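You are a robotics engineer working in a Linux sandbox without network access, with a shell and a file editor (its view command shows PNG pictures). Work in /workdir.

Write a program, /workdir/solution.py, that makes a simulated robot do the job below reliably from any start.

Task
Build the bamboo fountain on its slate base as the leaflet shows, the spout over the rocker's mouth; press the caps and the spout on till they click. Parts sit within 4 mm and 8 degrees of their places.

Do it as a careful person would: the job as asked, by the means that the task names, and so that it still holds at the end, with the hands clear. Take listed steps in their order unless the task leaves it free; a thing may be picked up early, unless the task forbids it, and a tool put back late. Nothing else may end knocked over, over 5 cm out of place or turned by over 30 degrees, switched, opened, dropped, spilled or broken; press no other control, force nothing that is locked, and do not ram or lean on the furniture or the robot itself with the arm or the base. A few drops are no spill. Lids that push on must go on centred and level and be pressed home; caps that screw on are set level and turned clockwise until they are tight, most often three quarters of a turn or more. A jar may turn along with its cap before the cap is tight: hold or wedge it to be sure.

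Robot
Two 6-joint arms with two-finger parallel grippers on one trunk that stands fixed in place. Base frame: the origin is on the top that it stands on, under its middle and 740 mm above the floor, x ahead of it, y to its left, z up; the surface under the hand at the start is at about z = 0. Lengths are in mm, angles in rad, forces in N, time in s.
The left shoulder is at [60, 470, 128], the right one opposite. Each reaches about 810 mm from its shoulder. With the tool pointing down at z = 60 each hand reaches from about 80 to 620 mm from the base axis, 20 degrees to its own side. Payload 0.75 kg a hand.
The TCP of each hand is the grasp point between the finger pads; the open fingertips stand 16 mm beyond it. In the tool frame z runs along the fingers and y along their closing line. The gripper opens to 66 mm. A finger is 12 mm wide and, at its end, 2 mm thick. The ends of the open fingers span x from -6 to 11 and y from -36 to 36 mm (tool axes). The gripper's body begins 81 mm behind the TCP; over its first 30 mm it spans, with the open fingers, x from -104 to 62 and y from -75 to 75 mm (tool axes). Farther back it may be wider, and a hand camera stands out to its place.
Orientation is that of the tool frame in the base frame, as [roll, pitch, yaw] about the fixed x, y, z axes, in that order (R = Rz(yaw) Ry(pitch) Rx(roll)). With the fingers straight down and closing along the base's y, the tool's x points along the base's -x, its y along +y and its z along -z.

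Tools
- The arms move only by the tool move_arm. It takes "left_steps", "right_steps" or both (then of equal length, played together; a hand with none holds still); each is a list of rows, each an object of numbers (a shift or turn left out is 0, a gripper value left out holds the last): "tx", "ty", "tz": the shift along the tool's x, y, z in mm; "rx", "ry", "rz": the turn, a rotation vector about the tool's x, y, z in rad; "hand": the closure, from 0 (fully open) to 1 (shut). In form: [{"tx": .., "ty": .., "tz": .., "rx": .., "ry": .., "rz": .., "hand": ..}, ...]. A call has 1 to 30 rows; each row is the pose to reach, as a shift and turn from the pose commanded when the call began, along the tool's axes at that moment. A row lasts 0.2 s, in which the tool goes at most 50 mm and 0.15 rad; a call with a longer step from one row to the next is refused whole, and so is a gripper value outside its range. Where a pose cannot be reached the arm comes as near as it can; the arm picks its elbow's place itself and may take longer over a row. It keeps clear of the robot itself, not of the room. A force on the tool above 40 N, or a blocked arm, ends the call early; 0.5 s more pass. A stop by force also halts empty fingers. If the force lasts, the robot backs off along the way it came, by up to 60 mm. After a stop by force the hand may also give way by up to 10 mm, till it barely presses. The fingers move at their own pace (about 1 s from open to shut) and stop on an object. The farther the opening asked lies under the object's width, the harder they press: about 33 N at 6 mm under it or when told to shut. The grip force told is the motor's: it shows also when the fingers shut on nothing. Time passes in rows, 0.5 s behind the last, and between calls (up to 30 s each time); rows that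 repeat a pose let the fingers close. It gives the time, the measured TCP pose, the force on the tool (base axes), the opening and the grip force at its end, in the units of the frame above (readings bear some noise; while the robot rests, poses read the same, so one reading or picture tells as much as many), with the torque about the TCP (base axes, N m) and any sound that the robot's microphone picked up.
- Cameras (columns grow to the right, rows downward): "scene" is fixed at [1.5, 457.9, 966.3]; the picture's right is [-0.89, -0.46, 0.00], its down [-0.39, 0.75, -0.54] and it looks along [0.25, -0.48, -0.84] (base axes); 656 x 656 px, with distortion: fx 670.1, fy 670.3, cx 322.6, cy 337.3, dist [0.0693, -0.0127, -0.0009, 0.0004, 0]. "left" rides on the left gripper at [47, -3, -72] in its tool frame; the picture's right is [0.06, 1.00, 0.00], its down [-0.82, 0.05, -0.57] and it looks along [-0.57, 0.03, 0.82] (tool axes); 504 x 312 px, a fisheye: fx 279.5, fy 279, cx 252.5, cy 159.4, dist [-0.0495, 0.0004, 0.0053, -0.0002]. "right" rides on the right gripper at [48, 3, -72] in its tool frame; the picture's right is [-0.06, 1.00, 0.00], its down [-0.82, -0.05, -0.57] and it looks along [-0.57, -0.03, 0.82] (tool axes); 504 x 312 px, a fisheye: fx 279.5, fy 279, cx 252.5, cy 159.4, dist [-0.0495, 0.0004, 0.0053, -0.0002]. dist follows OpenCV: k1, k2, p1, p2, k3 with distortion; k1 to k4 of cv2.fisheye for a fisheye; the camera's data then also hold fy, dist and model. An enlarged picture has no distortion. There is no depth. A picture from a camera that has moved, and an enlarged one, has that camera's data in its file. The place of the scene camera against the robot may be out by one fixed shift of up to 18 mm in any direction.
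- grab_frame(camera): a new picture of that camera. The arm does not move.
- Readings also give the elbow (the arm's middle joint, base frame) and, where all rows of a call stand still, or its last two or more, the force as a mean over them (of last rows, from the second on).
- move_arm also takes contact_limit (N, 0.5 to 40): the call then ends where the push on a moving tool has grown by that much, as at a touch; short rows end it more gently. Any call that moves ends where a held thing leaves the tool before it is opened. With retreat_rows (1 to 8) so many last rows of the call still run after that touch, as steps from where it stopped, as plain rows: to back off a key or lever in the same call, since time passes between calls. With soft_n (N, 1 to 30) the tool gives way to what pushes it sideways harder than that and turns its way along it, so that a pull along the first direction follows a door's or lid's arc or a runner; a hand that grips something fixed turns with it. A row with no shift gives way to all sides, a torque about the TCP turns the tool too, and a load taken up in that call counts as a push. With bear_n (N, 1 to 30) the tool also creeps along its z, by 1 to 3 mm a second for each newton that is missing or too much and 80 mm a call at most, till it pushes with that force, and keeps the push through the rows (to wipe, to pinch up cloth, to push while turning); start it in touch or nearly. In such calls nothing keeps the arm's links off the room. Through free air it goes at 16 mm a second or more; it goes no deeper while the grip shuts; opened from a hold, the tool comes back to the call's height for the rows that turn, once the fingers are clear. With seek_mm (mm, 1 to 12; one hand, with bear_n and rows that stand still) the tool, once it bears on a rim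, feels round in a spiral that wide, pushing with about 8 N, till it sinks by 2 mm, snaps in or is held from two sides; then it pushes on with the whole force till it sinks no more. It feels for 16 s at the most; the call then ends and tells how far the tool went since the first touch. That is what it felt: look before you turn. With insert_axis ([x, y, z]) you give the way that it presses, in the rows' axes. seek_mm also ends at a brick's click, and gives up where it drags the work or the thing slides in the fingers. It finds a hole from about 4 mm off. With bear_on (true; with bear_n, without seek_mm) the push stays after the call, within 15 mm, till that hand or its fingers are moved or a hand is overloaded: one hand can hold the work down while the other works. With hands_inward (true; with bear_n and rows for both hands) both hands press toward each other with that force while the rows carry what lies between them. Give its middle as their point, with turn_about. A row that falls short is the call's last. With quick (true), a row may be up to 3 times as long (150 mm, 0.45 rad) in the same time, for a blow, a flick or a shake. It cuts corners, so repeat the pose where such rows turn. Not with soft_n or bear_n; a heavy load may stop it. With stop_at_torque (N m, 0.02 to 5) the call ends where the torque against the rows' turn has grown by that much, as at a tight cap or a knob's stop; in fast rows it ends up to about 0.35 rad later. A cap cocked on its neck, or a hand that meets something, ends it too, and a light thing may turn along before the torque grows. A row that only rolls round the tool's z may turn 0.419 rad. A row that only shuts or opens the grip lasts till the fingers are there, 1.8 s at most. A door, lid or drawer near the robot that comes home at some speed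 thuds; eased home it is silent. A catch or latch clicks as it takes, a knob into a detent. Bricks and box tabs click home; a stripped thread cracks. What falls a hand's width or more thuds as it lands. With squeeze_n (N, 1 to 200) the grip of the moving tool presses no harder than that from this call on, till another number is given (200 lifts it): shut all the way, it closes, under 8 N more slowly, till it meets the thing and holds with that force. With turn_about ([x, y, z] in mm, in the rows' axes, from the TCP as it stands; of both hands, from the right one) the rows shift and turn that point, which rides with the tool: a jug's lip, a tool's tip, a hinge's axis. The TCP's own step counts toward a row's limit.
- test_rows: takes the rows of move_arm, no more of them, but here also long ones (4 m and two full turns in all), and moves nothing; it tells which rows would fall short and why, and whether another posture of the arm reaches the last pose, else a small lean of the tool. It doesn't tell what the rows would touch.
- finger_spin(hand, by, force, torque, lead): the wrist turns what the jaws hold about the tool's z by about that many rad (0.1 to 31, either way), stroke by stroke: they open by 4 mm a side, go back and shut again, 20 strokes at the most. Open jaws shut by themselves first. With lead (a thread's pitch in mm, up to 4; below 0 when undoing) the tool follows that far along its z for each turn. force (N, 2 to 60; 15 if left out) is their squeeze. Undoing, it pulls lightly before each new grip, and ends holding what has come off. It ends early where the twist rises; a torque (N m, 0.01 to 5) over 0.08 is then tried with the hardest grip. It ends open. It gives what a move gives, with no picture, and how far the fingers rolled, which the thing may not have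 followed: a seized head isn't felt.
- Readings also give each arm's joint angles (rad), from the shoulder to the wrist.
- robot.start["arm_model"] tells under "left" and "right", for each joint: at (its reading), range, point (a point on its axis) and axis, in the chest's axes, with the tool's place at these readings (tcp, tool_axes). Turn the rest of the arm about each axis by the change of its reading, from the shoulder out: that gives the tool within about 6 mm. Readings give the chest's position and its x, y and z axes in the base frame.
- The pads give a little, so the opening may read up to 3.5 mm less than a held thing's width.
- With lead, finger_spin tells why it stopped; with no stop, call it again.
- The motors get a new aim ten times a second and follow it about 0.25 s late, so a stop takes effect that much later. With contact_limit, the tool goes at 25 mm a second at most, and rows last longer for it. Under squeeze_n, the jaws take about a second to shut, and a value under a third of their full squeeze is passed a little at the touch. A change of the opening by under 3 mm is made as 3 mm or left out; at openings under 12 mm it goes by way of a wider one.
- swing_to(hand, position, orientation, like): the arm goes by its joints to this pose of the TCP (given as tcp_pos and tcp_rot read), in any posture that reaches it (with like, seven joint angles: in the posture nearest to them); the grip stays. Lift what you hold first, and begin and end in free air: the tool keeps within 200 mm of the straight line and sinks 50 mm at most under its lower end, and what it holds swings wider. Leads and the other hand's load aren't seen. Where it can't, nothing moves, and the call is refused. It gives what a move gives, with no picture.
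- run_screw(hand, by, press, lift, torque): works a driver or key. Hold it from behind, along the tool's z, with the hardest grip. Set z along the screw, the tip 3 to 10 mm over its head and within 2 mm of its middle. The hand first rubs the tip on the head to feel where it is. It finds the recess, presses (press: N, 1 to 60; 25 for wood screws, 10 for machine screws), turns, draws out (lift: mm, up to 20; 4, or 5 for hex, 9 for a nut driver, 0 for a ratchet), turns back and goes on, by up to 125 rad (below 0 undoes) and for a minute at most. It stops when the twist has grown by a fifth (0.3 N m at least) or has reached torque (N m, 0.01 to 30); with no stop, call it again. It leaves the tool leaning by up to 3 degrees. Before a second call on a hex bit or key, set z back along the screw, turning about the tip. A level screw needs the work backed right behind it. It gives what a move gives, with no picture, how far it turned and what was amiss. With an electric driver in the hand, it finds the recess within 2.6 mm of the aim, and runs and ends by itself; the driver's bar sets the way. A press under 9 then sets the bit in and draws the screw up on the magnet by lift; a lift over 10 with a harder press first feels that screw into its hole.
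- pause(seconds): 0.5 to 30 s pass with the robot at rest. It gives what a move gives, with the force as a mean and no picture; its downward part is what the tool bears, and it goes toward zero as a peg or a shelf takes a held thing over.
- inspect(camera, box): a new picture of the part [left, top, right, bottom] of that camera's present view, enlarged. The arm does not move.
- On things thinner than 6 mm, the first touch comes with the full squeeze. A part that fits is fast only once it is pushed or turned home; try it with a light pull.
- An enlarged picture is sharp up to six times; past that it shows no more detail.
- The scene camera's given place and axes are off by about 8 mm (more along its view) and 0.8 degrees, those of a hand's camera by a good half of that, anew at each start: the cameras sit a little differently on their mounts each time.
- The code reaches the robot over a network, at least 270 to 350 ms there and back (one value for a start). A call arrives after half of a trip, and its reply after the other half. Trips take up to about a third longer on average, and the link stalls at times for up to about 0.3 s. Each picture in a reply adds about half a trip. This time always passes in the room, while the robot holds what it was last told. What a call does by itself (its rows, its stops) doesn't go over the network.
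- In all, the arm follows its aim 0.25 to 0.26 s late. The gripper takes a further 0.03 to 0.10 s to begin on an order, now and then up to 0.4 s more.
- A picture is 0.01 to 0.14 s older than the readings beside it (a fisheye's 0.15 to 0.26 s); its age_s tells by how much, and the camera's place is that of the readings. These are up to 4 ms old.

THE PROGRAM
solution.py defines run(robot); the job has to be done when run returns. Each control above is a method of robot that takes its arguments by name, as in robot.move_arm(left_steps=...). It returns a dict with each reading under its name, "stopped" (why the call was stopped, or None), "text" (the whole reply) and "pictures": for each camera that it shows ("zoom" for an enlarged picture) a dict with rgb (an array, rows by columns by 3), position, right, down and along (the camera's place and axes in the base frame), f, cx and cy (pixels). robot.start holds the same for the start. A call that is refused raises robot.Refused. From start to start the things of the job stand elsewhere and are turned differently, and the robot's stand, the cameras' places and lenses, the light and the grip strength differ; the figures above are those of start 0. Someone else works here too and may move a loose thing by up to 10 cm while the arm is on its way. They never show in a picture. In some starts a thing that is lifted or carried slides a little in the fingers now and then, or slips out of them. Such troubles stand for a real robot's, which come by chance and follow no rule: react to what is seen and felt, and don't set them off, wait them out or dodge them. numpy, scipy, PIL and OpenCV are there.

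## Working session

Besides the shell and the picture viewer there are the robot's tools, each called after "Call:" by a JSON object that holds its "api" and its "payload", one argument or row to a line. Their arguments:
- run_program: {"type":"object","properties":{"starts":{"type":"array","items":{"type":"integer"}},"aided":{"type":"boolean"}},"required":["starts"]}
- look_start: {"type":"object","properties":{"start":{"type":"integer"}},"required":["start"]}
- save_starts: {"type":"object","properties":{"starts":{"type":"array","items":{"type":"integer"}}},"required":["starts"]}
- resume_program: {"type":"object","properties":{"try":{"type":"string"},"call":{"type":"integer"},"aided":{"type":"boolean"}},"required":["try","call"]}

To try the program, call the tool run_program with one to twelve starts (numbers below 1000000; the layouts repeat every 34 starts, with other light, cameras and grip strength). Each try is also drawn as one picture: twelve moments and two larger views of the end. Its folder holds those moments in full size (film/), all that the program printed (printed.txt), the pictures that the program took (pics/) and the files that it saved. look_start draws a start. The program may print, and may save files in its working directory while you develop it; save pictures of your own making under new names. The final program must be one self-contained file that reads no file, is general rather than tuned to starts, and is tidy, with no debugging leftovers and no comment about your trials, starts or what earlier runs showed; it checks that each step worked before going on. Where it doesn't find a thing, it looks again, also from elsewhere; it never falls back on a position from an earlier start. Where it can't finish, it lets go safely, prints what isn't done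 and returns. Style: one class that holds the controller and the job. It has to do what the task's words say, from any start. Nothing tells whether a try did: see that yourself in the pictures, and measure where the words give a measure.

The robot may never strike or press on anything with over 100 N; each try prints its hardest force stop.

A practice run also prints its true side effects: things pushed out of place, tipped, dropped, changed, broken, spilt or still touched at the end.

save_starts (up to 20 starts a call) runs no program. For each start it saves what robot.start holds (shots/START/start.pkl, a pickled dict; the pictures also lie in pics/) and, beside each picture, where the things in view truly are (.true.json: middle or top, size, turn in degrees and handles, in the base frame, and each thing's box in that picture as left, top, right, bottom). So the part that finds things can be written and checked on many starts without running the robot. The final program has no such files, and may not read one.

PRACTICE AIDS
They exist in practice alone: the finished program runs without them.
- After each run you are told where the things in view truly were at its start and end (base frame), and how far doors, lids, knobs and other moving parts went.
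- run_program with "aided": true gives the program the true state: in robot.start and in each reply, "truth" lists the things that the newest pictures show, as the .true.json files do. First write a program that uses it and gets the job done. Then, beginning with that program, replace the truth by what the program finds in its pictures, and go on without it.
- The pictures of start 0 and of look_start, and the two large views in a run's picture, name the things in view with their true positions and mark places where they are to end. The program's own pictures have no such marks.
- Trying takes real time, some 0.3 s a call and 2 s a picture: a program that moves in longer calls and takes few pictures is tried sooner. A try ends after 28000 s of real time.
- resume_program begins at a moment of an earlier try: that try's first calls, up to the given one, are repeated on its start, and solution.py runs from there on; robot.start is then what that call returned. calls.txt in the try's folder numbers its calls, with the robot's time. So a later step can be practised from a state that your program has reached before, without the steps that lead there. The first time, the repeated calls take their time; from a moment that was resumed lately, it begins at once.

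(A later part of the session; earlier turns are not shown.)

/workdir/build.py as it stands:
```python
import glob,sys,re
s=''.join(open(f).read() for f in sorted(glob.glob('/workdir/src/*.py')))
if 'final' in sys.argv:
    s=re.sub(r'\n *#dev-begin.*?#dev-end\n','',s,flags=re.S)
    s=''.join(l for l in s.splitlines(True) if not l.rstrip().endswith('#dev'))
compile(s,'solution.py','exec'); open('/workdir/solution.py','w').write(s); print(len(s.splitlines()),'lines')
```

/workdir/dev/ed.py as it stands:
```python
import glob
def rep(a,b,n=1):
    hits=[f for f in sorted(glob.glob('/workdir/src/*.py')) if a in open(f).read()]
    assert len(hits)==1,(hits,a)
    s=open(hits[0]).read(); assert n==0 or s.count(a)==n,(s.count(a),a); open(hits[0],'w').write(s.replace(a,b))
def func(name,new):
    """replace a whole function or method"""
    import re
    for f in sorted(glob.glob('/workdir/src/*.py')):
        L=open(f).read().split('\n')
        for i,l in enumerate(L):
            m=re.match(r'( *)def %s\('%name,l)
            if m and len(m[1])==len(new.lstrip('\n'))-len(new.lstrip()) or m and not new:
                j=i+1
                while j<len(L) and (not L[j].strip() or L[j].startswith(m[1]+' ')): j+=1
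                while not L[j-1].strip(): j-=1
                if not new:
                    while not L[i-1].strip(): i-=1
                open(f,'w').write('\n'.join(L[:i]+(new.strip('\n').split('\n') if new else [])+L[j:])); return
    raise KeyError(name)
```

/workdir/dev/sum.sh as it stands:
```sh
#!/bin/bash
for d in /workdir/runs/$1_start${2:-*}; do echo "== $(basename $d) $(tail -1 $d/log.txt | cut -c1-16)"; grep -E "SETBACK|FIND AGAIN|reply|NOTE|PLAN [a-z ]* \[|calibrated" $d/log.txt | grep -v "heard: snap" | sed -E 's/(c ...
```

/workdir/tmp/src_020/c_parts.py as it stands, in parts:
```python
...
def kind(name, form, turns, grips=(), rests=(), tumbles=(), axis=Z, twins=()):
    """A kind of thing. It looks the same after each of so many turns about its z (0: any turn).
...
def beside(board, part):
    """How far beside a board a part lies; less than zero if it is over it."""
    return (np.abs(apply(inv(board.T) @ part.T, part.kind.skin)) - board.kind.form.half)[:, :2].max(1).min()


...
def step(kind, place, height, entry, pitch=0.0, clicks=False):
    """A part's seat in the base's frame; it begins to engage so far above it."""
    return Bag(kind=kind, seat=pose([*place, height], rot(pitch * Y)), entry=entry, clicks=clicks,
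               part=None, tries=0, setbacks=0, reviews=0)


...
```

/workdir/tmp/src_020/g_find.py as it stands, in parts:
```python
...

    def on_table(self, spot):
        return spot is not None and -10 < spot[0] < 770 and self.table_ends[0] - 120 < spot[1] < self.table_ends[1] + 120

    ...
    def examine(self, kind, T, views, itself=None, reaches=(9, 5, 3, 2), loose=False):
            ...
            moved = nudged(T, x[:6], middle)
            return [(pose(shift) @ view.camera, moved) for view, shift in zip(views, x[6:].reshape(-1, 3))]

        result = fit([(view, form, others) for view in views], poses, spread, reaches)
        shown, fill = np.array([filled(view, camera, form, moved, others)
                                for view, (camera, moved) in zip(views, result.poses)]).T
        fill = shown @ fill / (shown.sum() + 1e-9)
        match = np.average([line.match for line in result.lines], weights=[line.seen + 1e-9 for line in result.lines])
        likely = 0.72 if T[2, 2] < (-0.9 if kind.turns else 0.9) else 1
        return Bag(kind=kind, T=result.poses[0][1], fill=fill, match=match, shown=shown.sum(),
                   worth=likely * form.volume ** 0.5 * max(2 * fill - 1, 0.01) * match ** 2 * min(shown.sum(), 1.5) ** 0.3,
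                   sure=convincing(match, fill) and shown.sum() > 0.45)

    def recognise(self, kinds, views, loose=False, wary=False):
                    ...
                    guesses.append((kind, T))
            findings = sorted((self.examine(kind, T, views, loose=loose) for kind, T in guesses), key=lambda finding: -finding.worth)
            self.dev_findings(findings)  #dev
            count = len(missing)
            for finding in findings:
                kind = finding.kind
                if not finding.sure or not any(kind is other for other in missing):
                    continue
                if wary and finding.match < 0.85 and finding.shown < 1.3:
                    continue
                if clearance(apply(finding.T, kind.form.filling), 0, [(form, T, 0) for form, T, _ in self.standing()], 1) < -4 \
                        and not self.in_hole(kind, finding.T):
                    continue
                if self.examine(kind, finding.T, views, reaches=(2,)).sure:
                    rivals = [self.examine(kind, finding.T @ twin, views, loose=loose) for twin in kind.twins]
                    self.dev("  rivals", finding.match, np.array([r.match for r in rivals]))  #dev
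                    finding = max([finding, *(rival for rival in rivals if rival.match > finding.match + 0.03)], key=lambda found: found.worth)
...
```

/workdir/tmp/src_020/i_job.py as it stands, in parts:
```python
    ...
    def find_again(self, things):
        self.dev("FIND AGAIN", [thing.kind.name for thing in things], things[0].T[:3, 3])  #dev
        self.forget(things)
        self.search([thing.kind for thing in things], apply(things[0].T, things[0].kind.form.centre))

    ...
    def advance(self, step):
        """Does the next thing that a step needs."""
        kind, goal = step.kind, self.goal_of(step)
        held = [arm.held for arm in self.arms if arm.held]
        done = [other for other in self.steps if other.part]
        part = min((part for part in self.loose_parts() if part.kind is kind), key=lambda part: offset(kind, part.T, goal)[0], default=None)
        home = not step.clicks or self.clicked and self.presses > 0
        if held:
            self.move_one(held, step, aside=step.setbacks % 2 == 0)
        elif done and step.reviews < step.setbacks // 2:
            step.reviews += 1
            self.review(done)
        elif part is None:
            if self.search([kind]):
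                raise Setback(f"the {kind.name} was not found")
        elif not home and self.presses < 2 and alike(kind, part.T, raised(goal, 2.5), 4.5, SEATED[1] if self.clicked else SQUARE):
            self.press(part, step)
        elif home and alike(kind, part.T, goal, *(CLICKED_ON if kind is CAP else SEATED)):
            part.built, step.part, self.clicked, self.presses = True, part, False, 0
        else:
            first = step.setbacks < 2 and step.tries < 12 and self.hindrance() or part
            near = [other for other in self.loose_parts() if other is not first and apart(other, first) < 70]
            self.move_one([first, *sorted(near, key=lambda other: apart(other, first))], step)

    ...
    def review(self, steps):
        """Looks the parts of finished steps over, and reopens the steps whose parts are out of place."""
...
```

View /workdir/tmp/a.png

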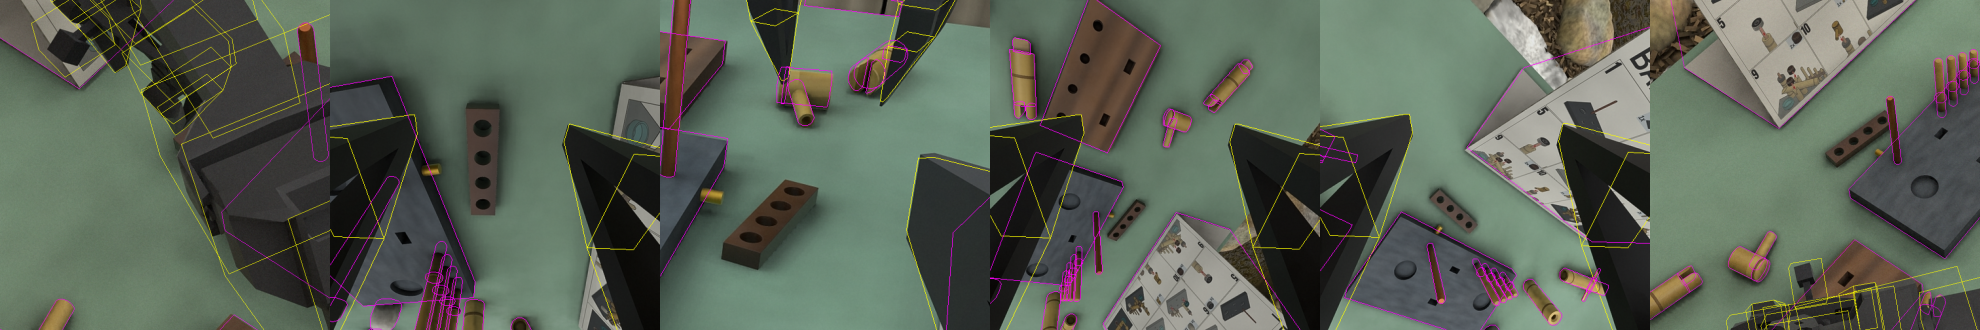

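```bash
cd /workdir/dev && cat > e42.py <<'E'
from ed import *
rep('''        likely = 0.72 if T[2, 2] < (-0.9 if kind.turns else 0.9) else 1
''','''        doubts = [T[2, 2] < (-0.9 if kind.turns else 0.9), len(views) < 2, not self.on_table(middle, -10)]
''')
rep('worth=likely * form.volume','worth=0.72 ** sum(doubts) * form.volume')
func('on_table','''
    def on_table(self, spot, leeway=120):
        return spot is not None and -10 < spot[0] < 770 and self.table_ends[0] - leeway < spot[1] < self.table_ends[1] + leeway
''')
rep('if wary and finding.match < 0.85 and finding.shown < 1.3:','if wary and finding.shown < (0.9 if finding.match > 0.85 else 1.3):')
rep('''        elif done and step.reviews < step.setbacks // 2:
            step.reviews += 1
            self.review(done)
''','''        elif step.reviews < step.setbacks // 2:
            step.reviews += 1
            if part and beside(self.base, part) > 0:
                self.find_again([part])
            if done:
                self.review(done)
''')
E
python e42.py && cd .. && python build.py; cd runs; grep -h "found" 01[4-9]_*/log.txt 020*/log.txt | awk '$NF<1.3 || $(NF-2)<0.72' | cut -c1-130
```

```text
2268 lines
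[ 306.0 c  47] found stone [ 289.8 -210.6   18. ] z [-0.01 -0.    1.  ] fill 1.0 match 0.81 shown 1.0
[ 316.4 c  39] found column [ 368.4 -175.5   50. ] z [ 0.   -0.01  1.  ] fill 0.96 match 0.95 shown 1.0
[ 370.8 c  45] found cap [ 388.8 -409.1   17.7] z [0.24 0.97 0.02] fill 0.62 match 0.7 shown 1.0
[ 326.5 c  42] found cap [ 176.6 -372.9   10.6] z [0.   0.01 1.  ] fill 0.9 match 0.77 shown 1.0
[ 326.5 c  42] found cap [ 334.4 -239.4    9.7] z [0.01 0.01 1.  ] fill 0.88 match 0.7 shown 2.74
[ 306.9 c  42] found cap [ 371.1 -297.9   10.8] z [ 0.01 -0.01  1.  ] fill 0.94 match 0.69 shown 1.81
[ 440.5 c  50] found collar [ 294.8 -232.8    5.9] z [-0. -0.  1.] fill 0.88 match 0.68 shown 3.16
[ 315.4 c  44] found collar [ 283.  -383.6    6.6] z [-0.   -0.01  1.  ] fill 0.84 match 0.84 shown 1.0
[ 293.0 c  39] found column [255.  -89.8  49.8] z [ 0.01 -0.01  1.  ] fill 0.98 match 0.89 shown 1.0
[ 304.1 c  39] found bowl [ 407.5 -213.    14.9] z [ 0.02 -0.    1.  ] fill 0.92 match 0.86 shown 1.0
[ 304.1 c  40] found column [ 487.6 -122.2   49.8] z [-0.  0.  1.] fill 0.96 match 0.93 shown 1.0
[ 364.2 c  48] found stone [ 449.1 -363.1   19.2] z [-0.  0.  1.] fill 0.99 match 0.76 shown 1.0
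[ 317.6 c  40] found bowl [ 285.4 -163.1   14.8] z [ 0.   -0.01  1.  ] fill 0.94 match 0.95 shown 1.0
[ 317.6 c  41] found column [ 428.  -266.    14.9] z [ 0.   -1.    0.01] fill 0.99 match 0.81 shown 0.97
[ 317.6 c  42] found cap [ 197.3 -191.2   10.7] z [0.   0.01 1.  ] fill 0.88 match 0.82 shown 1.0
[ 807.9 c  70] found column [100.5 -76.   50.1] z [0. 0. 1.] fill 0.99 match 0.99 shown 0.6
[1335.9 c 104] found rocker [ 427.1 -225.5   15. ] z [0.02 0.   1.  ] fill 0.96 match 0.89 shown 1.0
[ 308.7 c  41] found column [ 160.5 -338.4   50.1] z [0.01 0.01 1.  ] fill 0.92 match 0.96 shown 1.0
[ 339.9 c  42] found cap [ 371.2 -233.1   10.6] z [-0.01  0.01  1.  ] fill 0.97 match 0.84 shown 1.0
[ 293.0 c  41] found medium cane [218.6 407.7  48. ] z [ 0.   -0.03  1.  ] fill 0.88 match 0.69 shown 3.27
[ 293.0 c  42] found long cane [218.5 361.5  56.7] z [ 0.   -0.03  1.  ] fill 0.81 match 0.68 shown 3.41
[ 321.6 c  43] found stone [ 310.7 -403.3   19.2] z [-0.  0.  1.] fill 0.99 match 0.68 shown 1.99
[ 321.6 c  43] found cap [ 173.4 -273.1   12.5] z [ 0.01 -0.01  1.  ] fill 0.89 match 0.71 shown 2.27
[ 321.6 c  43] found cap [ 370.4 -298.    10.4] z [0.01 0.   1.  ] fill 0.88 match 0.67 shown 2.0
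[ 485.7 c  57] found collar [ 294.6 -233.2    7.6] z [0.01 0.07 1.  ] fill 0.89 match 0.63 shown 2.0
[ 323.6 c  40] found stone [216.8 -89.9  19.4] z [-0.01  0.01  1.  ] fill 0.99 match 0.71 shown 1.59
[ 323.6 c  40] found short cane [225.  178.1  32.3] z [-0.01 -0.03  1.  ] fill 0.94 match 0.69 shown 3.0
[ 320.7 c  42] found stone [ 203.3 -414.3   19.4] z [-0.   -0.01  1.  ] fill 0.98 match 0.71 shown 1.77
[1004.8 c  72] found column [ 343.5 -371.7   14.6] z [-0.67 -0.74  0.  ] fill 0.96 match 0.93 shown 1.2
[1870.6 c 107] found cap [-41.7 168.9  10.5] z [ 0. -0.  1.] fill 0.8 match 0.92 shown 0.67
[2038.1 c 143] found cap [134.2  42.   10.7] z [-0.   -0.02 -1.  ] fill 0.66 match 0.65 shown 4.0
[1202.1 c  74] found bowl [ 541.8 -110.2   15.1] z [ 0.01 -0.01 -1.  ] fill 0.92 match 0.94 shown 0.55
[ 448.7 c  39] found short cane [618.8 231.5   7.9] z [ 0.66  0.75 -0.01] fill 0.97 match 0.78 shown 1.0
[ 343.5 c  40] found stone [ 328.7 -181.    19.4] z [-0.  0.  1.] fill 0.99 match 0.87 shown 1.0
[1357.4 c  91] found bowl [497.1 -79.   14.7] z [0.   0.01 1.  ] fill 0.81 match 0.86 shown 1.0
[ 484.7 c  36] found column [ 384.5 -169.9   49.9] z [-0.   -0.01  1.  ] fill 0.97 match 0.93 shown 1.0
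[ 606.1 c  44] found stone [ 230.3 -103.1   19. ] z [-0.   -0.01  1.  ] fill 0.99 match 0.77 shown 1.0
[ 358.1 c  36] found post [364.7 100.5  35.6] z [ 0.01 -1.    0.  ] fill 0.97 match 0.93 shown 1.0
[ 358.1 c  36] found medium cane [289.2 278.8  47.5] z [0.01 0.   1.  ] fill 0.8 match 0.7 shown 3.27
[ 808.2 c  63] found rail [152.6 319.4   4.9] z [-0.    0.02  1.  ] fill 0.68 match 0.67 shown 2.25
[ 303.2 c  35] found rocker [ 473.5 -213.8   15.7] z [0.01 0.02 1.  ] fill 0.98 match 0.96 shown 1.0
[ 803.8 c  66] found rail [578.5 453.9   6. ] z [-0.    0.01  1.  ] fill 0.77 match 1.0 shown 0.8
[ 601.2 c  56] found long cane [348.8 101.7  59.8] z [-0.01  0.    1.  ] fill 0.62 match 0.66 shown 2.67
[1587.1 c 103] found cap [819.5 451.7  10.7] z [0.   0.01 1.  ] fill 0.81 match 0.68 shown 1.0
[1868.5 c 130] found cap [501.5 192.6  18.2] z [0.08 1.   0.01] fill 0.62 match 0.66 shown 3.0
[1957.4 c 159] found post [255.6  91.9  39.4] z [ 0.83 -0.56  0.  ] fill 0.93 match 0.66 shown 3.7
[2526.9 c 200] found cap [492.6 187.6  18.2] z [-0.17 -0.97  0.17] fill 0.68 match 0.66 shown 4.0
[2606.5 c 211] found cap [494.1 189.2  18.6] z [-0.09 -0.99  0.08] fill 0.62 match 0.66 shown 4.0
[2832.5 c 271] found post [ 501.1 -408.7   17.5] z [0.35 0.94 0.03] fill 0.84 match 0.63 shown 4.0
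[3424.9 c 350] found post [ 487.5 -426.1   22.3] z [-0.37 -0.93 -0.03] fill 0.95 match 0.69 shown 3.96
[3699.6 c 378] found post [ 492.2 -413.6   19.8] z [0.37 0.93 0.01] fill 0.97 match 0.7 shown 3.96
[3866.1 c 396] found post [491.2 127.2  14.8] z [-0.03 -1.   -0.05] fill 0.81 match 0.63 shown 2.69
[ 306.3 c  33] found spout [ 486.2 -122.3   12.4] z [-0.28 -0.96  0.  ] fill 0.9 match 0.88 shown 1.0
[1144.9 c  76] found medium cane [375.3  20.4  49.5] z [-0.04 -0.07  1.  ] fill 0.83 match 0.65 shown 2.55
[2031.1 c 156] found collar [ 228.3 -402.4    6.7] z [0.01 0.   1.  ] fill 0.87 match 0.66 shown 2.56
[ 307.4 c  37] found stone [  84.  -246.4   19.7] z [ 0.3   0.95 -0.  ] fill 0.98 match 0.65 shown 1.85
[ 294.8 c  36] found short cane [223.4 165.9  33. ] z [-0. -0.  1.] fill 0.93 match 0.71 shown 3.0
[ 634.3 c  55] found rail [478.6 781.3   5.9] z [ 0. -0.  1.] fill 0.85 match 0.93 shown 0.55
[ 354.3 c  40] found stone [ 193.7 -111.8   19.3] z [-0.01 -0.    1.  ] fill 0.93 match 0.71 shown 3.58
[ 335.0 c  39] found cap [142.5 -30.6  10.7] z [-0. -0.  1.] fill 0.78 match 0.9 shown 1.0
```

Call:
{"api": "run_program", "payload": {
  "starts": [136,138,141,143,146,148,149,152,153,154,110]
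}}

```text
start 136: the program ran to its end; ended at 1415 s after 776 calls; force stops 0; side effects: none; picture: runs/021_start136/film.png
truly, at the start (base frame, mm): catch bowl middle [314.0, -642.0, 15.0], turned 52.0 degrees; knocking stone middle [656.0, -410.0, 18.0], turned 152.0 degrees; forked post middle [509.0, 248.0, 14.0], turned 151.0 degrees; forked post middle [395.0, 312.0, 14.0], turned -121.0 degrees; bamboo rocker middle [470.0, -446.0, 15.0], turned -91.0 degrees; bamboo column middle [279.0, -469.0, 50.0], turned -143.0 degrees; corded collar middle [226.0, -233.0, 7.0], turned 105.0 degrees; short cane middle [155.0, 319.0, 33.0], turned 85.0 degrees; medium cane middle [285.0, 193.0, 48.0], turned -90.0 degrees; long cane middle [285.0, 147.0, 57.0], turned -90.0 degrees; longest cane middle [285.0, 239.0, 66.0], turned -90.0 degrees; fence rail middle [127.0, 92.0, 6.0], turned 42.0 degrees; post cap middle [362.0, -422.0, 11.0], turned 83.0 degrees; post cap middle [143.0, -229.0, 11.0], turned 39.0 degrees; bamboo spout middle [138.0, -108.0, 12.0], turned 146.0 degrees; slate base middle [357.0, -120.0, 80.0], turned -90.0 degrees
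truly, at the end (base frame, mm): catch bowl middle [350.0, -41.0, 30.0], turned 125.0 degrees; knocking stone middle [350.0, -222.0, 33.0], turned 177.0 degrees; forked post middle [387.0, -125.0, 59.0], turned 90.0 degrees; forked post middle [314.0, -125.0, 59.0], turned 90.0 degrees; bamboo rocker middle [351.0, -137.0, 90.0], turned -90.0 degrees; bamboo column middle [406.0, -54.0, 72.0], turned -132.0 degrees; corded collar middle [406.0, -55.0, 129.0], turned 70.0 degrees; short cane middle [412.0, -238.0, 39.0], turned -180.0 degrees; medium cane middle [412.0, -212.0, 48.0], turned 124.0 degrees; long cane middle [412.0, -186.0, 57.0], turned -120.0 degrees; longest cane middle [412.0, -160.0, 66.0], turned -166.0 degrees; fence rail middle [412.0, -198.0, 53.0], turned 91.0 degrees; post cap middle [314.0, -125.0, 113.0], turned 129.0 degrees; post cap middle [387.0, -125.0, 113.0], turned -21.0 degrees; bamboo spout middle [386.0, -54.0, 157.0], turned -90.0 degrees; bamboo holder middle [319.0, 170.0, 11.0], turned -90.0 degrees
The fountain is built.

start 138: the program ran to its end; ended at 1575 s after 874 calls; force stops 0; side effects: none; picture: runs/021_start138/film.png
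truly, at the start (base frame, mm): catch bowl middle [208.0, 12.0, 15.0], turned -74.0 degrees; knocking stone middle [209.0, -449.0, 18.0], turned 26.0 degrees; forked post middle [474.0, 314.0, 14.0], turned -172.0 degrees; forked post middle [172.0, 136.0, 14.0], turned -144.0 degrees; bamboo rocker middle [511.0, -357.0, 15.0], turned -71.0 degrees; bamboo column middle [286.0, -103.0, 50.0], turned 41.0 degrees; corded collar middle [506.0, -55.0, 7.0], turned -75.0 degrees; short cane middle [526.0, 291.0, 33.0], turned -20.0 degrees; medium cane middle [285.0, 393.0, 48.0], turned -90.0 degrees; long cane middle [285.0, 347.0, 57.0], turned -90.0 degrees; longest cane middle [285.0, 439.0, 66.0], turned -90.0 degrees; fence rail middle [179.0, 316.0, 6.0], turned 69.0 degrees; post cap middle [177.0, -375.0, 11.0], turned -120.0 degrees; post cap middle [333.0, -320.0, 11.0], turned 1.0 degrees; bamboo spout middle [479.0, 476.0, 12.0], turned -122.0 degrees; slate base middle [357.0, 80.0, 80.0], turned -90.0 degrees
truly, at the end (base frame, mm): catch bowl middle [350.0, 158.0, 30.0], turned 16.0 degrees; knocking stone middle [349.0, -23.0, 33.0], turned 175.0 degrees; forked post middle [315.0, 75.0, 59.0], turned 90.0 degrees; forked post middle [386.0, 75.0, 59.0], turned 90.0 degrees; bamboo rocker middle [351.0, 63.0, 90.0], turned -91.0 degrees; bamboo column middle [407.0, 145.0, 72.0], turned 90.0 degrees; corded collar middle [406.0, 145.0, 129.0], turned 13.0 degrees; short cane middle [412.0, -38.0, 39.0], turned -72.0 degrees; medium cane middle [412.0, -12.0, 48.0], turned -63.0 degrees; long cane middle [412.0, 14.0, 57.0], turned -103.0 degrees; longest cane middle [413.0, 40.0, 66.0], turned -135.0 degrees; fence rail middle [413.0, 0.0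, 53.0], turned -90.0 degrees; post cap middle [315.0, 75.0, 113.0], turned 159.0 degrees; post cap middle [386.0, 75.0, 113.0], turned 151.0 degrees; bamboo spout middle [386.0, 146.0, 157.0], turned -90.0 degrees; bamboo holder middle [320.0, 370.0, 11.0], turned -90.0 degrees
The fountain is built.

start 141: the program ran to its end; ended at 1523 s after 879 calls; force stops 0; side effects: none; picture: runs/021_start141/film.png
truly, at the start (base frame, mm): catch bowl middle [356.0, -143.0, 15.0], turned 7.0 degrees; knocking stone middle [58.0, -302.0, 18.0], turned 133.0 degrees; forked post middle [482.0, 110.0, 14.0], turned -157.0 degrees; forked post middle [424.0, 530.0, 14.0], turned 72.0 degrees; bamboo rocker middle [487.0, -200.0, 15.0], turned -108.0 degrees; bamboo column middle [58.0, -216.0, 50.0], turned -69.0 degrees; corded collar middle [150.0, 88.0, 7.0], turned -57.0 degrees; short cane middle [236.0, 148.0, 33.0], turned 156.0 degrees; medium cane middle [310.0, 355.0, 48.0], turned -74.0 degrees; long cane middle [322.0, 310.0, 57.0], turned -74.0 degrees; longest cane middle [297.0, 399.0, 66.0], turned -74.0 degrees; fence rail middle [111.0, 344.0, 6.0], turned 178.0 degrees; post cap middle [349.0, -237.0, 11.0], turned 160.0 degrees; post cap middle [389.0, -402.0, 11.0], turned -114.0 degrees; bamboo spout middle [474.0, 279.0, 12.0], turned -99.0 degrees; slate base middle [357.0, 80.0, 80.0], turned -90.0 degrees
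truly, at the end (base frame, mm): catch bowl middle [351.0, 157.0, 30.0], turned 34.0 degrees; knocking stone middle [351.0, -22.0, 33.0], turned -156.0 degrees; forked post middle [386.0, 75.0, 59.0], turned 90.0 degrees; forked post middle [314.0, 75.0, 59.0], turned 90.0 degrees; bamboo rocker middle [351.0, 63.0, 90.0], turned -90.0 degrees; bamboo column middle [406.0, 146.0, 72.0], turned -24.0 degrees; corded collar middle [406.0, 147.0, 129.0], turned -13.0 degrees; short cane middle [412.0, -38.0, 39.0], turned 161.0 degrees; medium cane middle [412.0, -12.0, 48.0], turned -50.0 degrees; long cane middle [412.0, 14.0, 57.0], turned -73.0 degrees; longest cane middle [412.0, 40.0, 66.0], turned -123.0 degrees; fence rail middle [412.0, 2.0, 53.0], turned 90.0 degrees; post cap middle [386.0, 75.0, 114.0], turned -129.0 degrees; post cap middle [314.0, 75.0, 114.0], turned -75.0 degrees; bamboo spout middle [386.0, 146.0, 157.0], turned -90.0 degrees; bamboo holder middle [350.0, 342.0, 11.0], turned -74.0 degrees
The fountain is built.

start 143: the program ran to its end; ended at 1573 s after 831 calls; force stops 0; side effects: none; picture: runs/021_start143/film.png
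truly, at the start (base frame, mm): catch bowl middle [117.0, -104.0, 15.0], turned 11.0 degrees; knocking stone middle [306.0, -407.0, 18.0], turned 51.0 degrees; forked post middle [360.0, 114.0, 36.0], turned 1.0 degrees; forked post middle [499.0, 160.0, 14.0], turned -153.0 degrees; bamboo rocker middle [483.0, -308.0, 15.0], turned -92.0 degrees; bamboo column middle [401.0, -352.0, 50.0], turned 93.0 degrees; corded collar middle [291.0, -236.0, 7.0], turned -89.0 degrees; short cane middle [215.0, 85.0, 33.0], turned -176.0 degrees; medium cane middle [285.0, 293.0, 48.0], turned -90.0 degrees; long cane middle [285.0, 247.0, 57.0], turned -90.0 degrees; longest cane middle [285.0, 339.0, 66.0], turned -90.0 degrees; fence rail middle [146.0, 313.0, 6.0], turned 97.0 degrees; post cap middle [366.0, -302.0, 11.0], turned -177.0 degrees; post cap middle [172.0, -278.0, 11.0], turned 139.0 degrees; bamboo spout middle [399.0, 472.0, 12.0], turned 138.0 degrees; slate base middle [357.0, -20.0, 80.0], turned -90.0 degrees
truly, at the end (base frame, mm): catch bowl middle [351.0, 59.0, 30.0], turned -41.0 degrees; knocking stone middle [350.0, -123.0, 33.0], turned 65.0 degrees; forked post middle [314.0, -25.0, 59.0], turned 91.0 degrees; forked post middle [386.0, -25.0, 59.0], turned 90.0 degrees; bamboo rocker middle [352.0, -37.0, 90.0], turned -90.0 degrees; bamboo column middle [406.0, 46.0, 72.0], turned 25.0 degrees; corded collar middle [406.0, 47.0, 129.0], turned -99.0 degrees; short cane middle [413.0, -138.0, 39.0], turned 134.0 degrees; medium cane middle [413.0, -112.0, 48.0], turned 48.0 degrees; long cane middle [413.0, -86.0, 57.0], turned -106.0 degrees; longest cane middle [412.0, -60.0, 66.0], turned -110.0 degrees; fence rail middle [413.0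, -99.0, 53.0], turned 90.0 degrees; post cap middle [386.0, -25.0, 113.0], turned -87.0 degrees; post cap middle [314.0, -25.0, 113.0], turned 120.0 degrees; bamboo spout middle [386.0, 46.0, 157.0], turned -90.0 degrees; bamboo holder middle [320.0, 270.0, 11.0], turned -90.0 degrees
Setback: no free way for the right arm
The fountain is built.

start 146: the program ran to its end; ended at 1507 s after 869 calls; force stops 0; side effects: none; picture: runs/021_start146/film.png
truly, at the start (base frame, mm): catch bowl middle [510.0, -40.0, 15.0], turned -29.0 degrees; knocking stone middle [338.0, -180.0, 18.0], turned -50.0 degrees; forked post middle [187.0, 72.0, 14.0], turned 4.0 degrees; forked post middle [128.0, 216.0, 14.0], turned -11.0 degrees; bamboo rocker middle [452.0, -223.0, 15.0], turned -104.0 degrees; bamboo column middle [255.0, -99.0, 50.0], turned -165.0 degrees; corded collar middle [284.0, -266.0, 7.0], turned 118.0 degrees; short cane middle [527.0, 305.0, 33.0], turned 160.0 degrees; medium cane middle [294.0, 384.0, 48.0], turned -87.0 degrees; long cane middle [297.0, 339.0, 57.0], turned -87.0 degrees; longest cane middle [292.0, 430.0, 66.0], turned -87.0 degrees; fence rail middle [438.0, 436.0, 6.0], turned -106.0 degrees; post cap middle [122.0, -13.0, 11.0], turned 88.0 degrees; post cap middle [131.0, -151.0, 11.0], turned -99.0 degrees; bamboo spout middle [513.0, 77.0, 12.0], turned 41.0 degrees; slate base middle [357.0, 80.0, 80.0], turned -90.0 degrees
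truly, at the end (base frame, mm): catch bowl middle [350.0, 159.0, 30.0], turned -52.0 degrees; knocking stone middle [351.0, -22.0, 33.0], turned -80.0 degrees; forked post middle [387.0, 75.0, 59.0], turned 90.0 degrees; forked post middle [315.0, 74.0, 59.0], turned 90.0 degrees; bamboo rocker middle [352.0, 62.0, 90.0], turned -90.0 degrees; bamboo column middle [406.0, 145.0, 72.0], turned -124.0 degrees; corded collar middle [407.0, 145.0, 129.0], turned 149.0 degrees; short cane middle [412.0, -38.0, 39.0], turned 72.0 degrees; medium cane middle [412.0, -12.0, 48.0], turned -90.0 degrees; long cane middle [412.0, 14.0, 57.0], turned -121.0 degrees; longest cane middle [412.0, 40.0, 66.0], turned -123.0 degrees; fence rail middle [412.0, 0.0, 53.0], turned 90.0 degrees; post cap middle [387.0, 75.0, 113.0], turned 163.0 degrees; post cap middle [315.0, 74.0, 113.0], turned -42.0 degrees; bamboo spout middle [386.0, 146.0, 157.0], turned -90.0 degrees; bamboo holder middle [331.0, 363.0, 11.0], turned -87.0 degrees
The fountain is built.

start 148: the program ran to its end; ended at 1446 s after 844 calls; force stops 0; side effects: none; picture: runs/021_start148/film.png
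truly, at the start (base frame, mm): catch bowl middle [387.0, -412.0, 15.0], turned -21.0 degrees; knocking stone middle [520.0, -374.0, 18.0], turned -73.0 degrees; forked post middle [433.0, 344.0, 14.0], turned 177.0 degrees; forked post middle [198.0, 90.0, 14.0], turned -45.0 degrees; bamboo rocker middle [460.0, -208.0, 15.0], turned -90.0 degrees; bamboo column middle [289.0, -185.0, 50.0], turned 17.0 degrees; corded collar middle [209.0, -64.0, 7.0], turned 175.0 degrees; short cane middle [253.0, -105.0, 33.0], turned -13.0 degrees; medium cane middle [281.0, 405.0, 48.0], turned -89.0 degrees; long cane middle [282.0, 359.0, 57.0], turned -89.0 degrees; longest cane middle [280.0, 451.0, 66.0], turned -89.0 degrees; fence rail middle [74.0, 328.0, 6.0], turned -172.0 degrees; post cap middle [141.0, -40.0, 11.0], turned -155.0 degrees; post cap middle [222.0, -216.0, 11.0], turned -69.0 degrees; bamboo spout middle [513.0, 352.0, 12.0], turned 8.0 degrees; slate base middle [357.0, 80.0, 80.0], turned -90.0 degrees
truly, at the end (base frame, mm): catch bowl middle [351.0, 159.0, 30.0], turned -124.0 degrees; knocking stone middle [351.0, -22.0, 33.0], turned -43.0 degrees; forked post middle [314.0, 75.0, 59.0], turned 90.0 degrees; forked post middle [387.0, 75.0, 59.0], turned 90.0 degrees; bamboo rocker middle [351.0, 63.0, 90.0], turned -90.0 degrees; bamboo column middle [406.0, 146.0, 72.0], turned 15.0 degrees; corded collar middle [407.0, 146.0, 129.0], turned -125.0 degrees; short cane middle [412.0, -38.0, 39.0], turned -4.0 degrees; medium cane middle [412.0, -12.0, 48.0], turned -59.0 degrees; long cane middle [412.0, 14.0, 57.0], turned -129.0 degrees; longest cane middle [412.0, 40.0, 66.0], turned -133.0 degrees; fence rail middle [413.0,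 1.0, 53.0], turned -90.0 degrees; post cap middle [387.0, 75.0, 113.0], turned -122.0 degrees; post cap middle [314.0, 75.0, 113.0], turned -107.0 degrees; bamboo spout middle [386.0, 146.0, 157.0], turned -90.0 degrees; bamboo holder middle [317.0, 383.0, 11.0], turned -89.0 degrees
The fountain is built.

start 149: the program ran to its end; ended at 1608 s after 911 calls; force stops 0; side effects: none; picture: runs/021_start149/film.png
truly, at the start (base frame, mm): catch bowl middle [495.0, -35.0, 15.0], turned 93.0 degrees; knocking stone middle [439.0, -339.0, 18.0], turned 176.0 degrees; forked post middle [520.0, 312.0, 14.0], turned 148.0 degrees; forked post middle [515.0, 127.0, 14.0], turned 20.0 degrees; bamboo rocker middle [479.0, -204.0, 15.0], turned 10.0 degrees; bamboo column middle [319.0, -247.0, 50.0], turned 105.0 degrees; corded collar middle [228.0, 39.0, 7.0], turned -7.0 degrees; short cane middle [144.0, 161.0, 33.0], turned -78.0 degrees; medium cane middle [261.0, 482.0, 48.0], turned -94.0 degrees; long cane middle [258.0, 436.0, 57.0], turned -94.0 degrees; longest cane middle [264.0, 528.0, 66.0], turned -94.0 degrees; fence rail middle [585.0, 509.0, 6.0], turned -86.0 degrees; post cap middle [221.0, -137.0, 11.0], turned 25.0 degrees; post cap middle [311.0, -332.0, 11.0], turned 109.0 degrees; bamboo spout middle [499.0, 394.0, 12.0], turned 94.0 degrees; slate base middle [357.0, 130.0, 80.0], turned -90.0 degrees
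truly, at the end (base frame, mm): catch bowl middle [351.0, 208.0, 30.0], turned 98.0 degrees; knocking stone middle [350.0, 28.0, 33.0], turned 173.0 degrees; forked post middle [387.0, 124.0, 59.0], turned 90.0 degrees; forked post middle [315.0, 125.0, 59.0], turned 89.0 degrees; bamboo rocker middle [352.0, 112.0, 90.0], turned -91.0 degrees; bamboo column middle [407.0, 196.0, 72.0], turned 69.0 degrees; corded collar middle [406.0, 196.0, 129.0], turned -20.0 degrees; short cane middle [412.0, 12.0, 39.0], turned -28.0 degrees; medium cane middle [412.0, 38.0, 48.0], turned 154.0 degrees; long cane middle [412.0, 63.0, 57.0], turned -136.0 degrees; longest cane middle [413.0, 89.0, 66.0], turned -140.0 degrees; fence rail middle [413.0, 51.0, 53.0], turned 90.0 degrees; post cap middle [387.0, 124.0, 113.0], turned 52.0 degrees; post cap middle [315.0, 125.0, 113.0], turned 61.0 degrees; bamboo spout middle [386.0, 197.0, 157.0], turned -93.0 degrees; bamboo holder middle [295.0, 457.0, 11.0], turned -94.0 degrees
The fountain is built.

start 152: the program ran to its end; ended at 1720 s after 926 calls; force stops 0; side effects: none; picture: runs/021_start152/film.png
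truly, at the start (base frame, mm): catch bowl middle [231.0, -350.0, 15.0], turned 93.0 degrees; knocking stone middle [284.0, -232.0, 18.0], turned 9.0 degrees; forked post middle [107.0, 62.0, 14.0], turned -77.0 degrees; forked post middle [88.0, 226.0, 14.0], turned -75.0 degrees; bamboo rocker middle [390.0, -240.0, 15.0], turned -97.0 degrees; bamboo column middle [305.0, -410.0, 50.0], turned 180.0 degrees; corded collar middle [205.0, -161.0, 7.0], turned 154.0 degrees; short cane middle [437.0, 459.0, 33.0], turned -62.0 degrees; medium cane middle [248.0, 309.0, 48.0], turned -78.0 degrees; long cane middle [258.0, 264.0, 57.0], turned -78.0 degrees; longest cane middle [238.0, 354.0, 66.0], turned -78.0 degrees; fence rail middle [437.0, 255.0, 6.0], turned -131.0 degrees; post cap middle [142.0, -95.0, 11.0], turned -59.0 degrees; post cap middle [156.0, -362.0, 11.0], turned 143.0 degrees; bamboo spout middle [459.0, 91.0, 12.0], turned 135.0 degrees; slate base middle [307.0, 30.0, 80.0], turned -90.0 degrees
truly, at the end (base frame, mm): catch bowl middle [300.0, 109.0, 30.0], turned -100.0 degrees; knocking stone middle [299.0, -72.0, 33.0], turned -42.0 degrees; forked post middle [264.0, 25.0, 59.0], turned 90.0 degrees; forked post middle [336.0, 25.0, 59.0], turned 90.0 degrees; bamboo rocker middle [301.0, 12.0, 90.0], turned -90.0 degrees; bamboo column middle [357.0, 96.0, 72.0], turned 129.0 degrees; corded collar middle [357.0, 96.0, 129.0], turned -170.0 degrees; short cane middle [362.0, -89.0, 39.0], turned -104.0 degrees; medium cane middle [362.0, -62.0, 48.0], turned -72.0 degrees; long cane middle [362.0, -36.0, 57.0], turned -78.0 degrees; longest cane middle [362.0, -10.0, 66.0], turned -89.0 degrees; fence rail middle [363.0, -50.0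, 53.0], turned -90.0 degrees; post cap middle [336.0, 25.0, 113.0], turned -21.0 degrees; post cap middle [264.0, 25.0, 113.0], turned 65.0 degrees; bamboo spout middle [336.0, 96.0, 157.0], turned -90.0 degrees; bamboo holder middle [286.0, 294.0, 11.0], turned -77.0 degrees
Setback: the left arm stopped: stopped in row 7 (left hand): the held thing left the tool; the commanded pose is now the measured one
The fountain is built.

start 153: the program ran to its end; ended at 1516 s after 841 calls; force stops 0; side effects: none; picture: runs/021_start153/film.png
truly, at the start (base frame, mm): catch bowl middle [420.0, -292.0, 15.0], turned -4.0 degrees; knocking stone middle [193.0, -220.0, 18.0], turned 51.0 degrees; forked post middle [525.0, 215.0, 14.0], turned -144.0 degrees; forked post middle [459.0, 444.0, 14.0], turned 4.0 degrees; bamboo rocker middle [445.0, -442.0, 15.0], turned 179.0 degrees; bamboo column middle [71.0, -285.0, 50.0], turned -91.0 degrees; corded collar middle [167.0, -379.0, 7.0], turned -68.0 degrees; short cane middle [172.0, 24.0, 33.0], turned -80.0 degrees; medium cane middle [182.0, 274.0, 48.0], turned -102.0 degrees; long cane middle [172.0, 229.0, 57.0], turned -102.0 degrees; longest cane middle [192.0, 319.0, 66.0], turned -102.0 degrees; fence rail middle [325.0, 468.0, 6.0], turned 140.0 degrees; post cap middle [293.0, -319.0, 11.0], turned 54.0 degrees; post cap middle [184.0, -147.0, 11.0], turned -140.0 degrees; bamboo spout middle [485.0, -109.0, 12.0], turned -16.0 degrees; slate base middle [357.0, -20.0, 80.0], turned -90.0 degrees
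truly, at the end (base frame, mm): catch bowl middle [350.0, 58.0, 30.0], turned -2.0 degrees; knocking stone middle [351.0, -121.0, 33.0], turned 32.0 degrees; forked post middle [386.0, -25.0, 59.0], turned 90.0 degrees; forked post middle [314.0, -25.0, 59.0], turned 90.0 degrees; bamboo rocker middle [351.0, -38.0, 90.0], turned -89.0 degrees; bamboo column middle [406.0, 47.0, 72.0], turned 23.0 degrees; corded collar middle [406.0, 47.0, 129.0], turned 160.0 degrees; short cane middle [412.0, -138.0, 39.0], turned -147.0 degrees; medium cane middle [412.0, -112.0, 48.0], turned 65.0 degrees; long cane middle [412.0, -86.0, 57.0], turned -47.0 degrees; longest cane middle [412.0, -60.0, 66.0], turned -62.0 degrees; fence rail middle [412.0, -99.0, 53.0], turned 90.0 degrees; post cap middle [314.0, -25.0, 114.0], turned 99.0 degrees; post cap middle [386.0, -25.0, 113.0], turned 144.0 degrees; bamboo spout middle [386.0, 46.0, 157.0], turned -89.0 degrees; bamboo holder middle [212.0, 244.0, 11.0], turned -102.0 degrees
The fountain is built.

start 154: the program ran to its end; ended at 1369 s after 769 calls; force stops 0; side effects: none; picture: runs/021_start154/film.png
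truly, at the start (base frame, mm): catch bowl middle [276.0, -423.0, 15.0], turned -25.0 degrees; knocking stone middle [320.0, -280.0, 18.0], turned -143.0 degrees; forked post middle [271.0, 449.0, 14.0], turned 82.0 degrees; forked post middle [506.0, 264.0, 14.0], turned 117.0 degrees; bamboo rocker middle [439.0, -340.0, 15.0], turned -90.0 degrees; bamboo column middle [158.0, -339.0, 50.0], turned 38.0 degrees; corded collar middle [179.0, 55.0, 7.0], turned -132.0 degrees; short cane middle [146.0, -9.0, 33.0], turned -16.0 degrees; medium cane middle [199.0, 328.0, 48.0], turned -82.0 degrees; long cane middle [205.0, 282.0, 57.0], turned -82.0 degrees; longest cane middle [193.0, 374.0, 66.0], turned -82.0 degrees; fence rail middle [377.0, 250.0, 6.0], turned 117.0 degrees; post cap middle [125.0, -88.0, 11.0], turned 86.0 degrees; post cap middle [199.0, -164.0, 11.0], turned 35.0 degrees; bamboo spout middle [497.0, 355.0, 12.0], turned 86.0 degrees; slate base middle [307.0, 30.0, 80.0], turned -90.0 degrees
truly, at the end (base frame, mm): catch bowl middle [301.0, 107.0, 30.0], turned 154.0 degrees; knocking stone middle [301.0, -73.0, 33.0], turned -156.0 degrees; forked post middle [264.0, 25.0, 59.0], turned 89.0 degrees; forked post middle [337.0, 25.0, 59.0], turned 90.0 degrees; bamboo rocker middle [301.0, 13.0, 90.0], turned -90.0 degrees; bamboo column middle [357.0, 96.0, 72.0], turned -101.0 degrees; corded collar middle [356.0, 96.0, 129.0], turned -153.0 degrees; short cane middle [362.0, -88.0, 39.0], turned -32.0 degrees; medium cane middle [362.0, -63.0, 48.0], turned -72.0 degrees; long cane middle [362.0, -36.0, 57.0], turned -66.0 degrees; longest cane middle [362.0, -10.0, 66.0], turned -117.0 degrees; fence rail middle [363.0, -49.0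, 53.0], turned 90.0 degrees; post cap middle [265.0, 25.0, 114.0], turned 136.0 degrees; post cap middle [337.0, 25.0, 113.0], turned 85.0 degrees; bamboo spout middle [336.0, 95.0, 157.0], turned -88.0 degrees; bamboo holder middle [237.0, 310.0, 11.0], turned -82.0 degrees
The fountain is built.

start 110: the program ran to its end; ended at 1442 s after 814 calls; force stops 0; side effects: none; picture: runs/021_start110/film.png
truly, at the start (base frame, mm): catch bowl middle [203.0, -168.0, 15.0], turned 116.0 degrees; knocking stone middle [279.0, -58.0, 18.0], turned -34.0 degrees; forked post middle [224.0, 376.0, 14.0], turned 19.0 degrees; forked post middle [519.0, 528.0, 14.0], turned -13.0 degrees; bamboo rocker middle [493.0, -233.0, 15.0], turned 97.0 degrees; bamboo column middle [416.0, -77.0, 50.0], turned 44.0 degrees; corded collar middle [289.0, -384.0, 7.0], turned -63.0 degrees; short cane middle [584.0, 445.0, 33.0], turned 161.0 degrees; medium cane middle [285.0, 443.0, 48.0], turned -90.0 degrees; long cane middle [285.0, 397.0, 57.0], turned -90.0 degrees; longest cane middle [285.0, 489.0, 66.0], turned -90.0 degrees; fence rail middle [497.0, 253.0, 6.0], turned 77.0 degrees; post cap middle [172.0, 114.0, 11.0], turned -31.0 degrees; post cap middle [195.0, -39.0, 11.0], turned 165.0 degrees; bamboo spout middle [465.0, 409.0, 12.0], turned -81.0 degrees; slate base middle [357.0, 130.0, 80.0], turned -90.0 degrees
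truly, at the end (base frame, mm): catch bowl middle [351.0, 208.0, 30.0], turned 171.0 degrees; knocking stone middle [351.0, 26.0, 33.0], turned 48.0 degrees; forked post middle [387.0, 124.0, 59.0], turned 90.0 degrees; forked post middle [315.0, 124.0, 59.0], turned 90.0 degrees; bamboo rocker middle [351.0, 112.0, 90.0], turned -90.0 degrees; bamboo column middle [407.0, 195.0, 72.0], turned 67.0 degrees; corded collar middle [406.0, 196.0, 129.0], turned 60.0 degrees; short cane middle [413.0, 11.0, 39.0], turned 132.0 degrees; medium cane middle [412.0, 38.0, 48.0], turned 158.0 degrees; long cane middle [412.0, 64.0, 57.0], turned -133.0 degrees; longest cane middle [413.0, 89.0, 66.0], turned -136.0 degrees; fence rail middle [413.0, 50.0, 53.0], turned 90.0 degrees; post cap middle [387.0, 124.0, 114.0], turned -5.0 degrees; post cap middle [315.0, 124.0, 113.0], turned -89.0 degrees; bamboo spout middle [386.0, 197.0, 157.0], turned -93.0 degrees; bamboo holder middle [319.0, 420.0, 11.0], turned -90.0 degrees
The fountain is built.
```

```bash
cd /workdir/dev && for d in ../runs/021_*; do echo -n "$(basename $d) snaps $(grep -c 'heard: snap' $d/log.txt) drag-force $(awk '$3 ~ /drag/ {printf "%d ", $(NF-1)}' $d/moves.txt | cut -c1-150)"; echo; done; ./sum.sh 021 '*' 110 | grep -v calibrated
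```

```text
021_start110 snaps 3 drag-force 
021_start136 snaps 3 drag-force 
021_start138 snaps 3 drag-force 
021_start141 snaps 3 drag-force 
021_start143 snaps 3 drag-force 
021_start146 snaps 3 drag-force 
021_start148 snaps 3 drag-force 
021_start149 snaps 3 drag-force 
021_start152 snaps 3 drag-force 
021_start153 snaps 3 drag-force 
021_start154 snaps 3 drag-force 
== 021_start110 [1441.9 c 102] E
[ 720.9 c  57] PLAN collar right [128. -99.   0.] cost 2.65
[1282.2 c  86] PLAN spout left [494. 598.   0.] cost 4.75
== 021_start136 [1415.1 c 105] E
[ 333.8 c  47] PLAN short cane left [143. 262.   6.] cost 4.24
== 021_start138 [1574.6 c 108] E
[ 797.9 c  59] PLAN collar right [161. -78.   0.] cost 2.58
[1280.1 c  81] FIND AGAIN ['cap'] [ 199.237 -382.735   -0.123]
[1394.8 c  90] PLAN spout left [401. 564.   0.] cost 4.8
[1530.3 c 106] NOTE amiss post
== 021_start141 [1523.1 c 116] E
[ 600.5 c  60] PLAN rail left [102. 235.   0.] cost 4.47
[ 942.1 c  78] PLAN post left [609. 397.  14.] cost 4.73
[1359.7 c 103] PLAN spout left [170.  33.  15.] cost 6.77
== 021_start143 [1572.7 c 109] E
[ 357.4 c  14] SETBACK (go_to_any) no free way for the right arm
[ 400.6 c  43] PLAN post left [564. 319.  14.] cost 0.98
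[ 713.9 c  58] PLAN rail left [155.  39.   0.] cost 2.64
[1391.1 c  91] PLAN spout left [137.  67.  15.] cost 6.58
== 021_start146 [1507.0 c  99] E
[ 732.4 c  54] PLAN collar right [ 255. -149.    0.] cost 2.81
[1260.3 c  82] PLAN spout left [113. 187.  15.] cost 8.37
== 021_start148 [1446.1 c 113] E
[ 600.5 c  59] PLAN rail left [123. 210.   0.] cost 4.8
[ 624.2 c  59]    reply: left None ["left hand out of reach, approached as far as the arm can: row 5 (row 5: t
[ 625.3 c  59]    reply: left None ["left hand out of reach, approached as far as the arm can: row 1 (row 1: t
[ 626.4 c  59]    reply: left None ["left hand out of reach, approached as far as the arm can: row 1 (row 1: t
[ 627.4 c  59]    reply: left None ["left hand out of reach, approached as far as the arm can: row 1 (row 1: t
[ 628.5 c  59]    reply: left None ["left hand out of reach, approached as far as the arm can: row 1 (row 1: t
[ 629.5 c  59]    reply: left None ["left hand out of reach, approached as far as the arm can: row 1 (row 1: t
[ 630.5 c  59]    reply: left None ["left hand out of reach, approached as far as the arm can: row 1 (row 1: t
[ 631.6 c  59]    reply: left None ["left hand out of reach, approached as far as the arm can: row 1 (row 1: t
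[1287.2 c  98] PLAN spout left [361. 606.   0.] cost 4.55
== 021_start149 [1607.4 c 128] E
[ 901.5 c  70] PLAN post left [367. 730.  14.] cost 4.34
[ 948.6 c  77] PLAN post left [ 63. 201.  14.] cost 4.47
[1122.1 c  86] PLAN rocker right [128. 132.  15.] cost 2.75
[1401.4 c 106] PLAN spout left [127. -23.  15.] cost 9.33
[1449.2 c 111] PLAN spout left [175. 235.   0.] cost 4.47
== 021_start152 [1719.8 c 133] E
[ 370.1 c  38] NOTE moved holder
[ 370.1 c  38] FIND AGAIN ['holder', 'longest cane', 'long cane', 'medium cane'] [293.628 303.482  -0.729]
[ 966.8 c  76] PLAN post left [370. 507.  14.] cost 4.32
[ 998.1 c  77]    reply: left stopped in row 7 (left hand): the held thing left the tool; the commanded pose i
[ 998.1 c  77] SETBACK the left arm stopped: stopped in row 7 (left hand): the held thing left the tool; the c
[1007.6 c  77] FIND AGAIN ['post'] [161.115  76.212  82.754]
[1047.9 c  86] PLAN post left [450. 443.  14.] cost 4.97
[1468.2 c 112] PLAN spout left [ 90. 230.  15.] cost 6.73
== 021_start153 [1516.1 c 103] E
[ 423.1 c  43] PLAN spout right [ 236. -464.   15.] cost 2.68
[ 690.3 c  58] PLAN rail left [172.  -3.   0.] cost 2.57
[1486.6 c 103] NOTE amiss post
== 021_start154 [1369.0 c  94] E
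[1193.9 c  80] PLAN spout left [ 93. 209.  15.] cost 6.67
```

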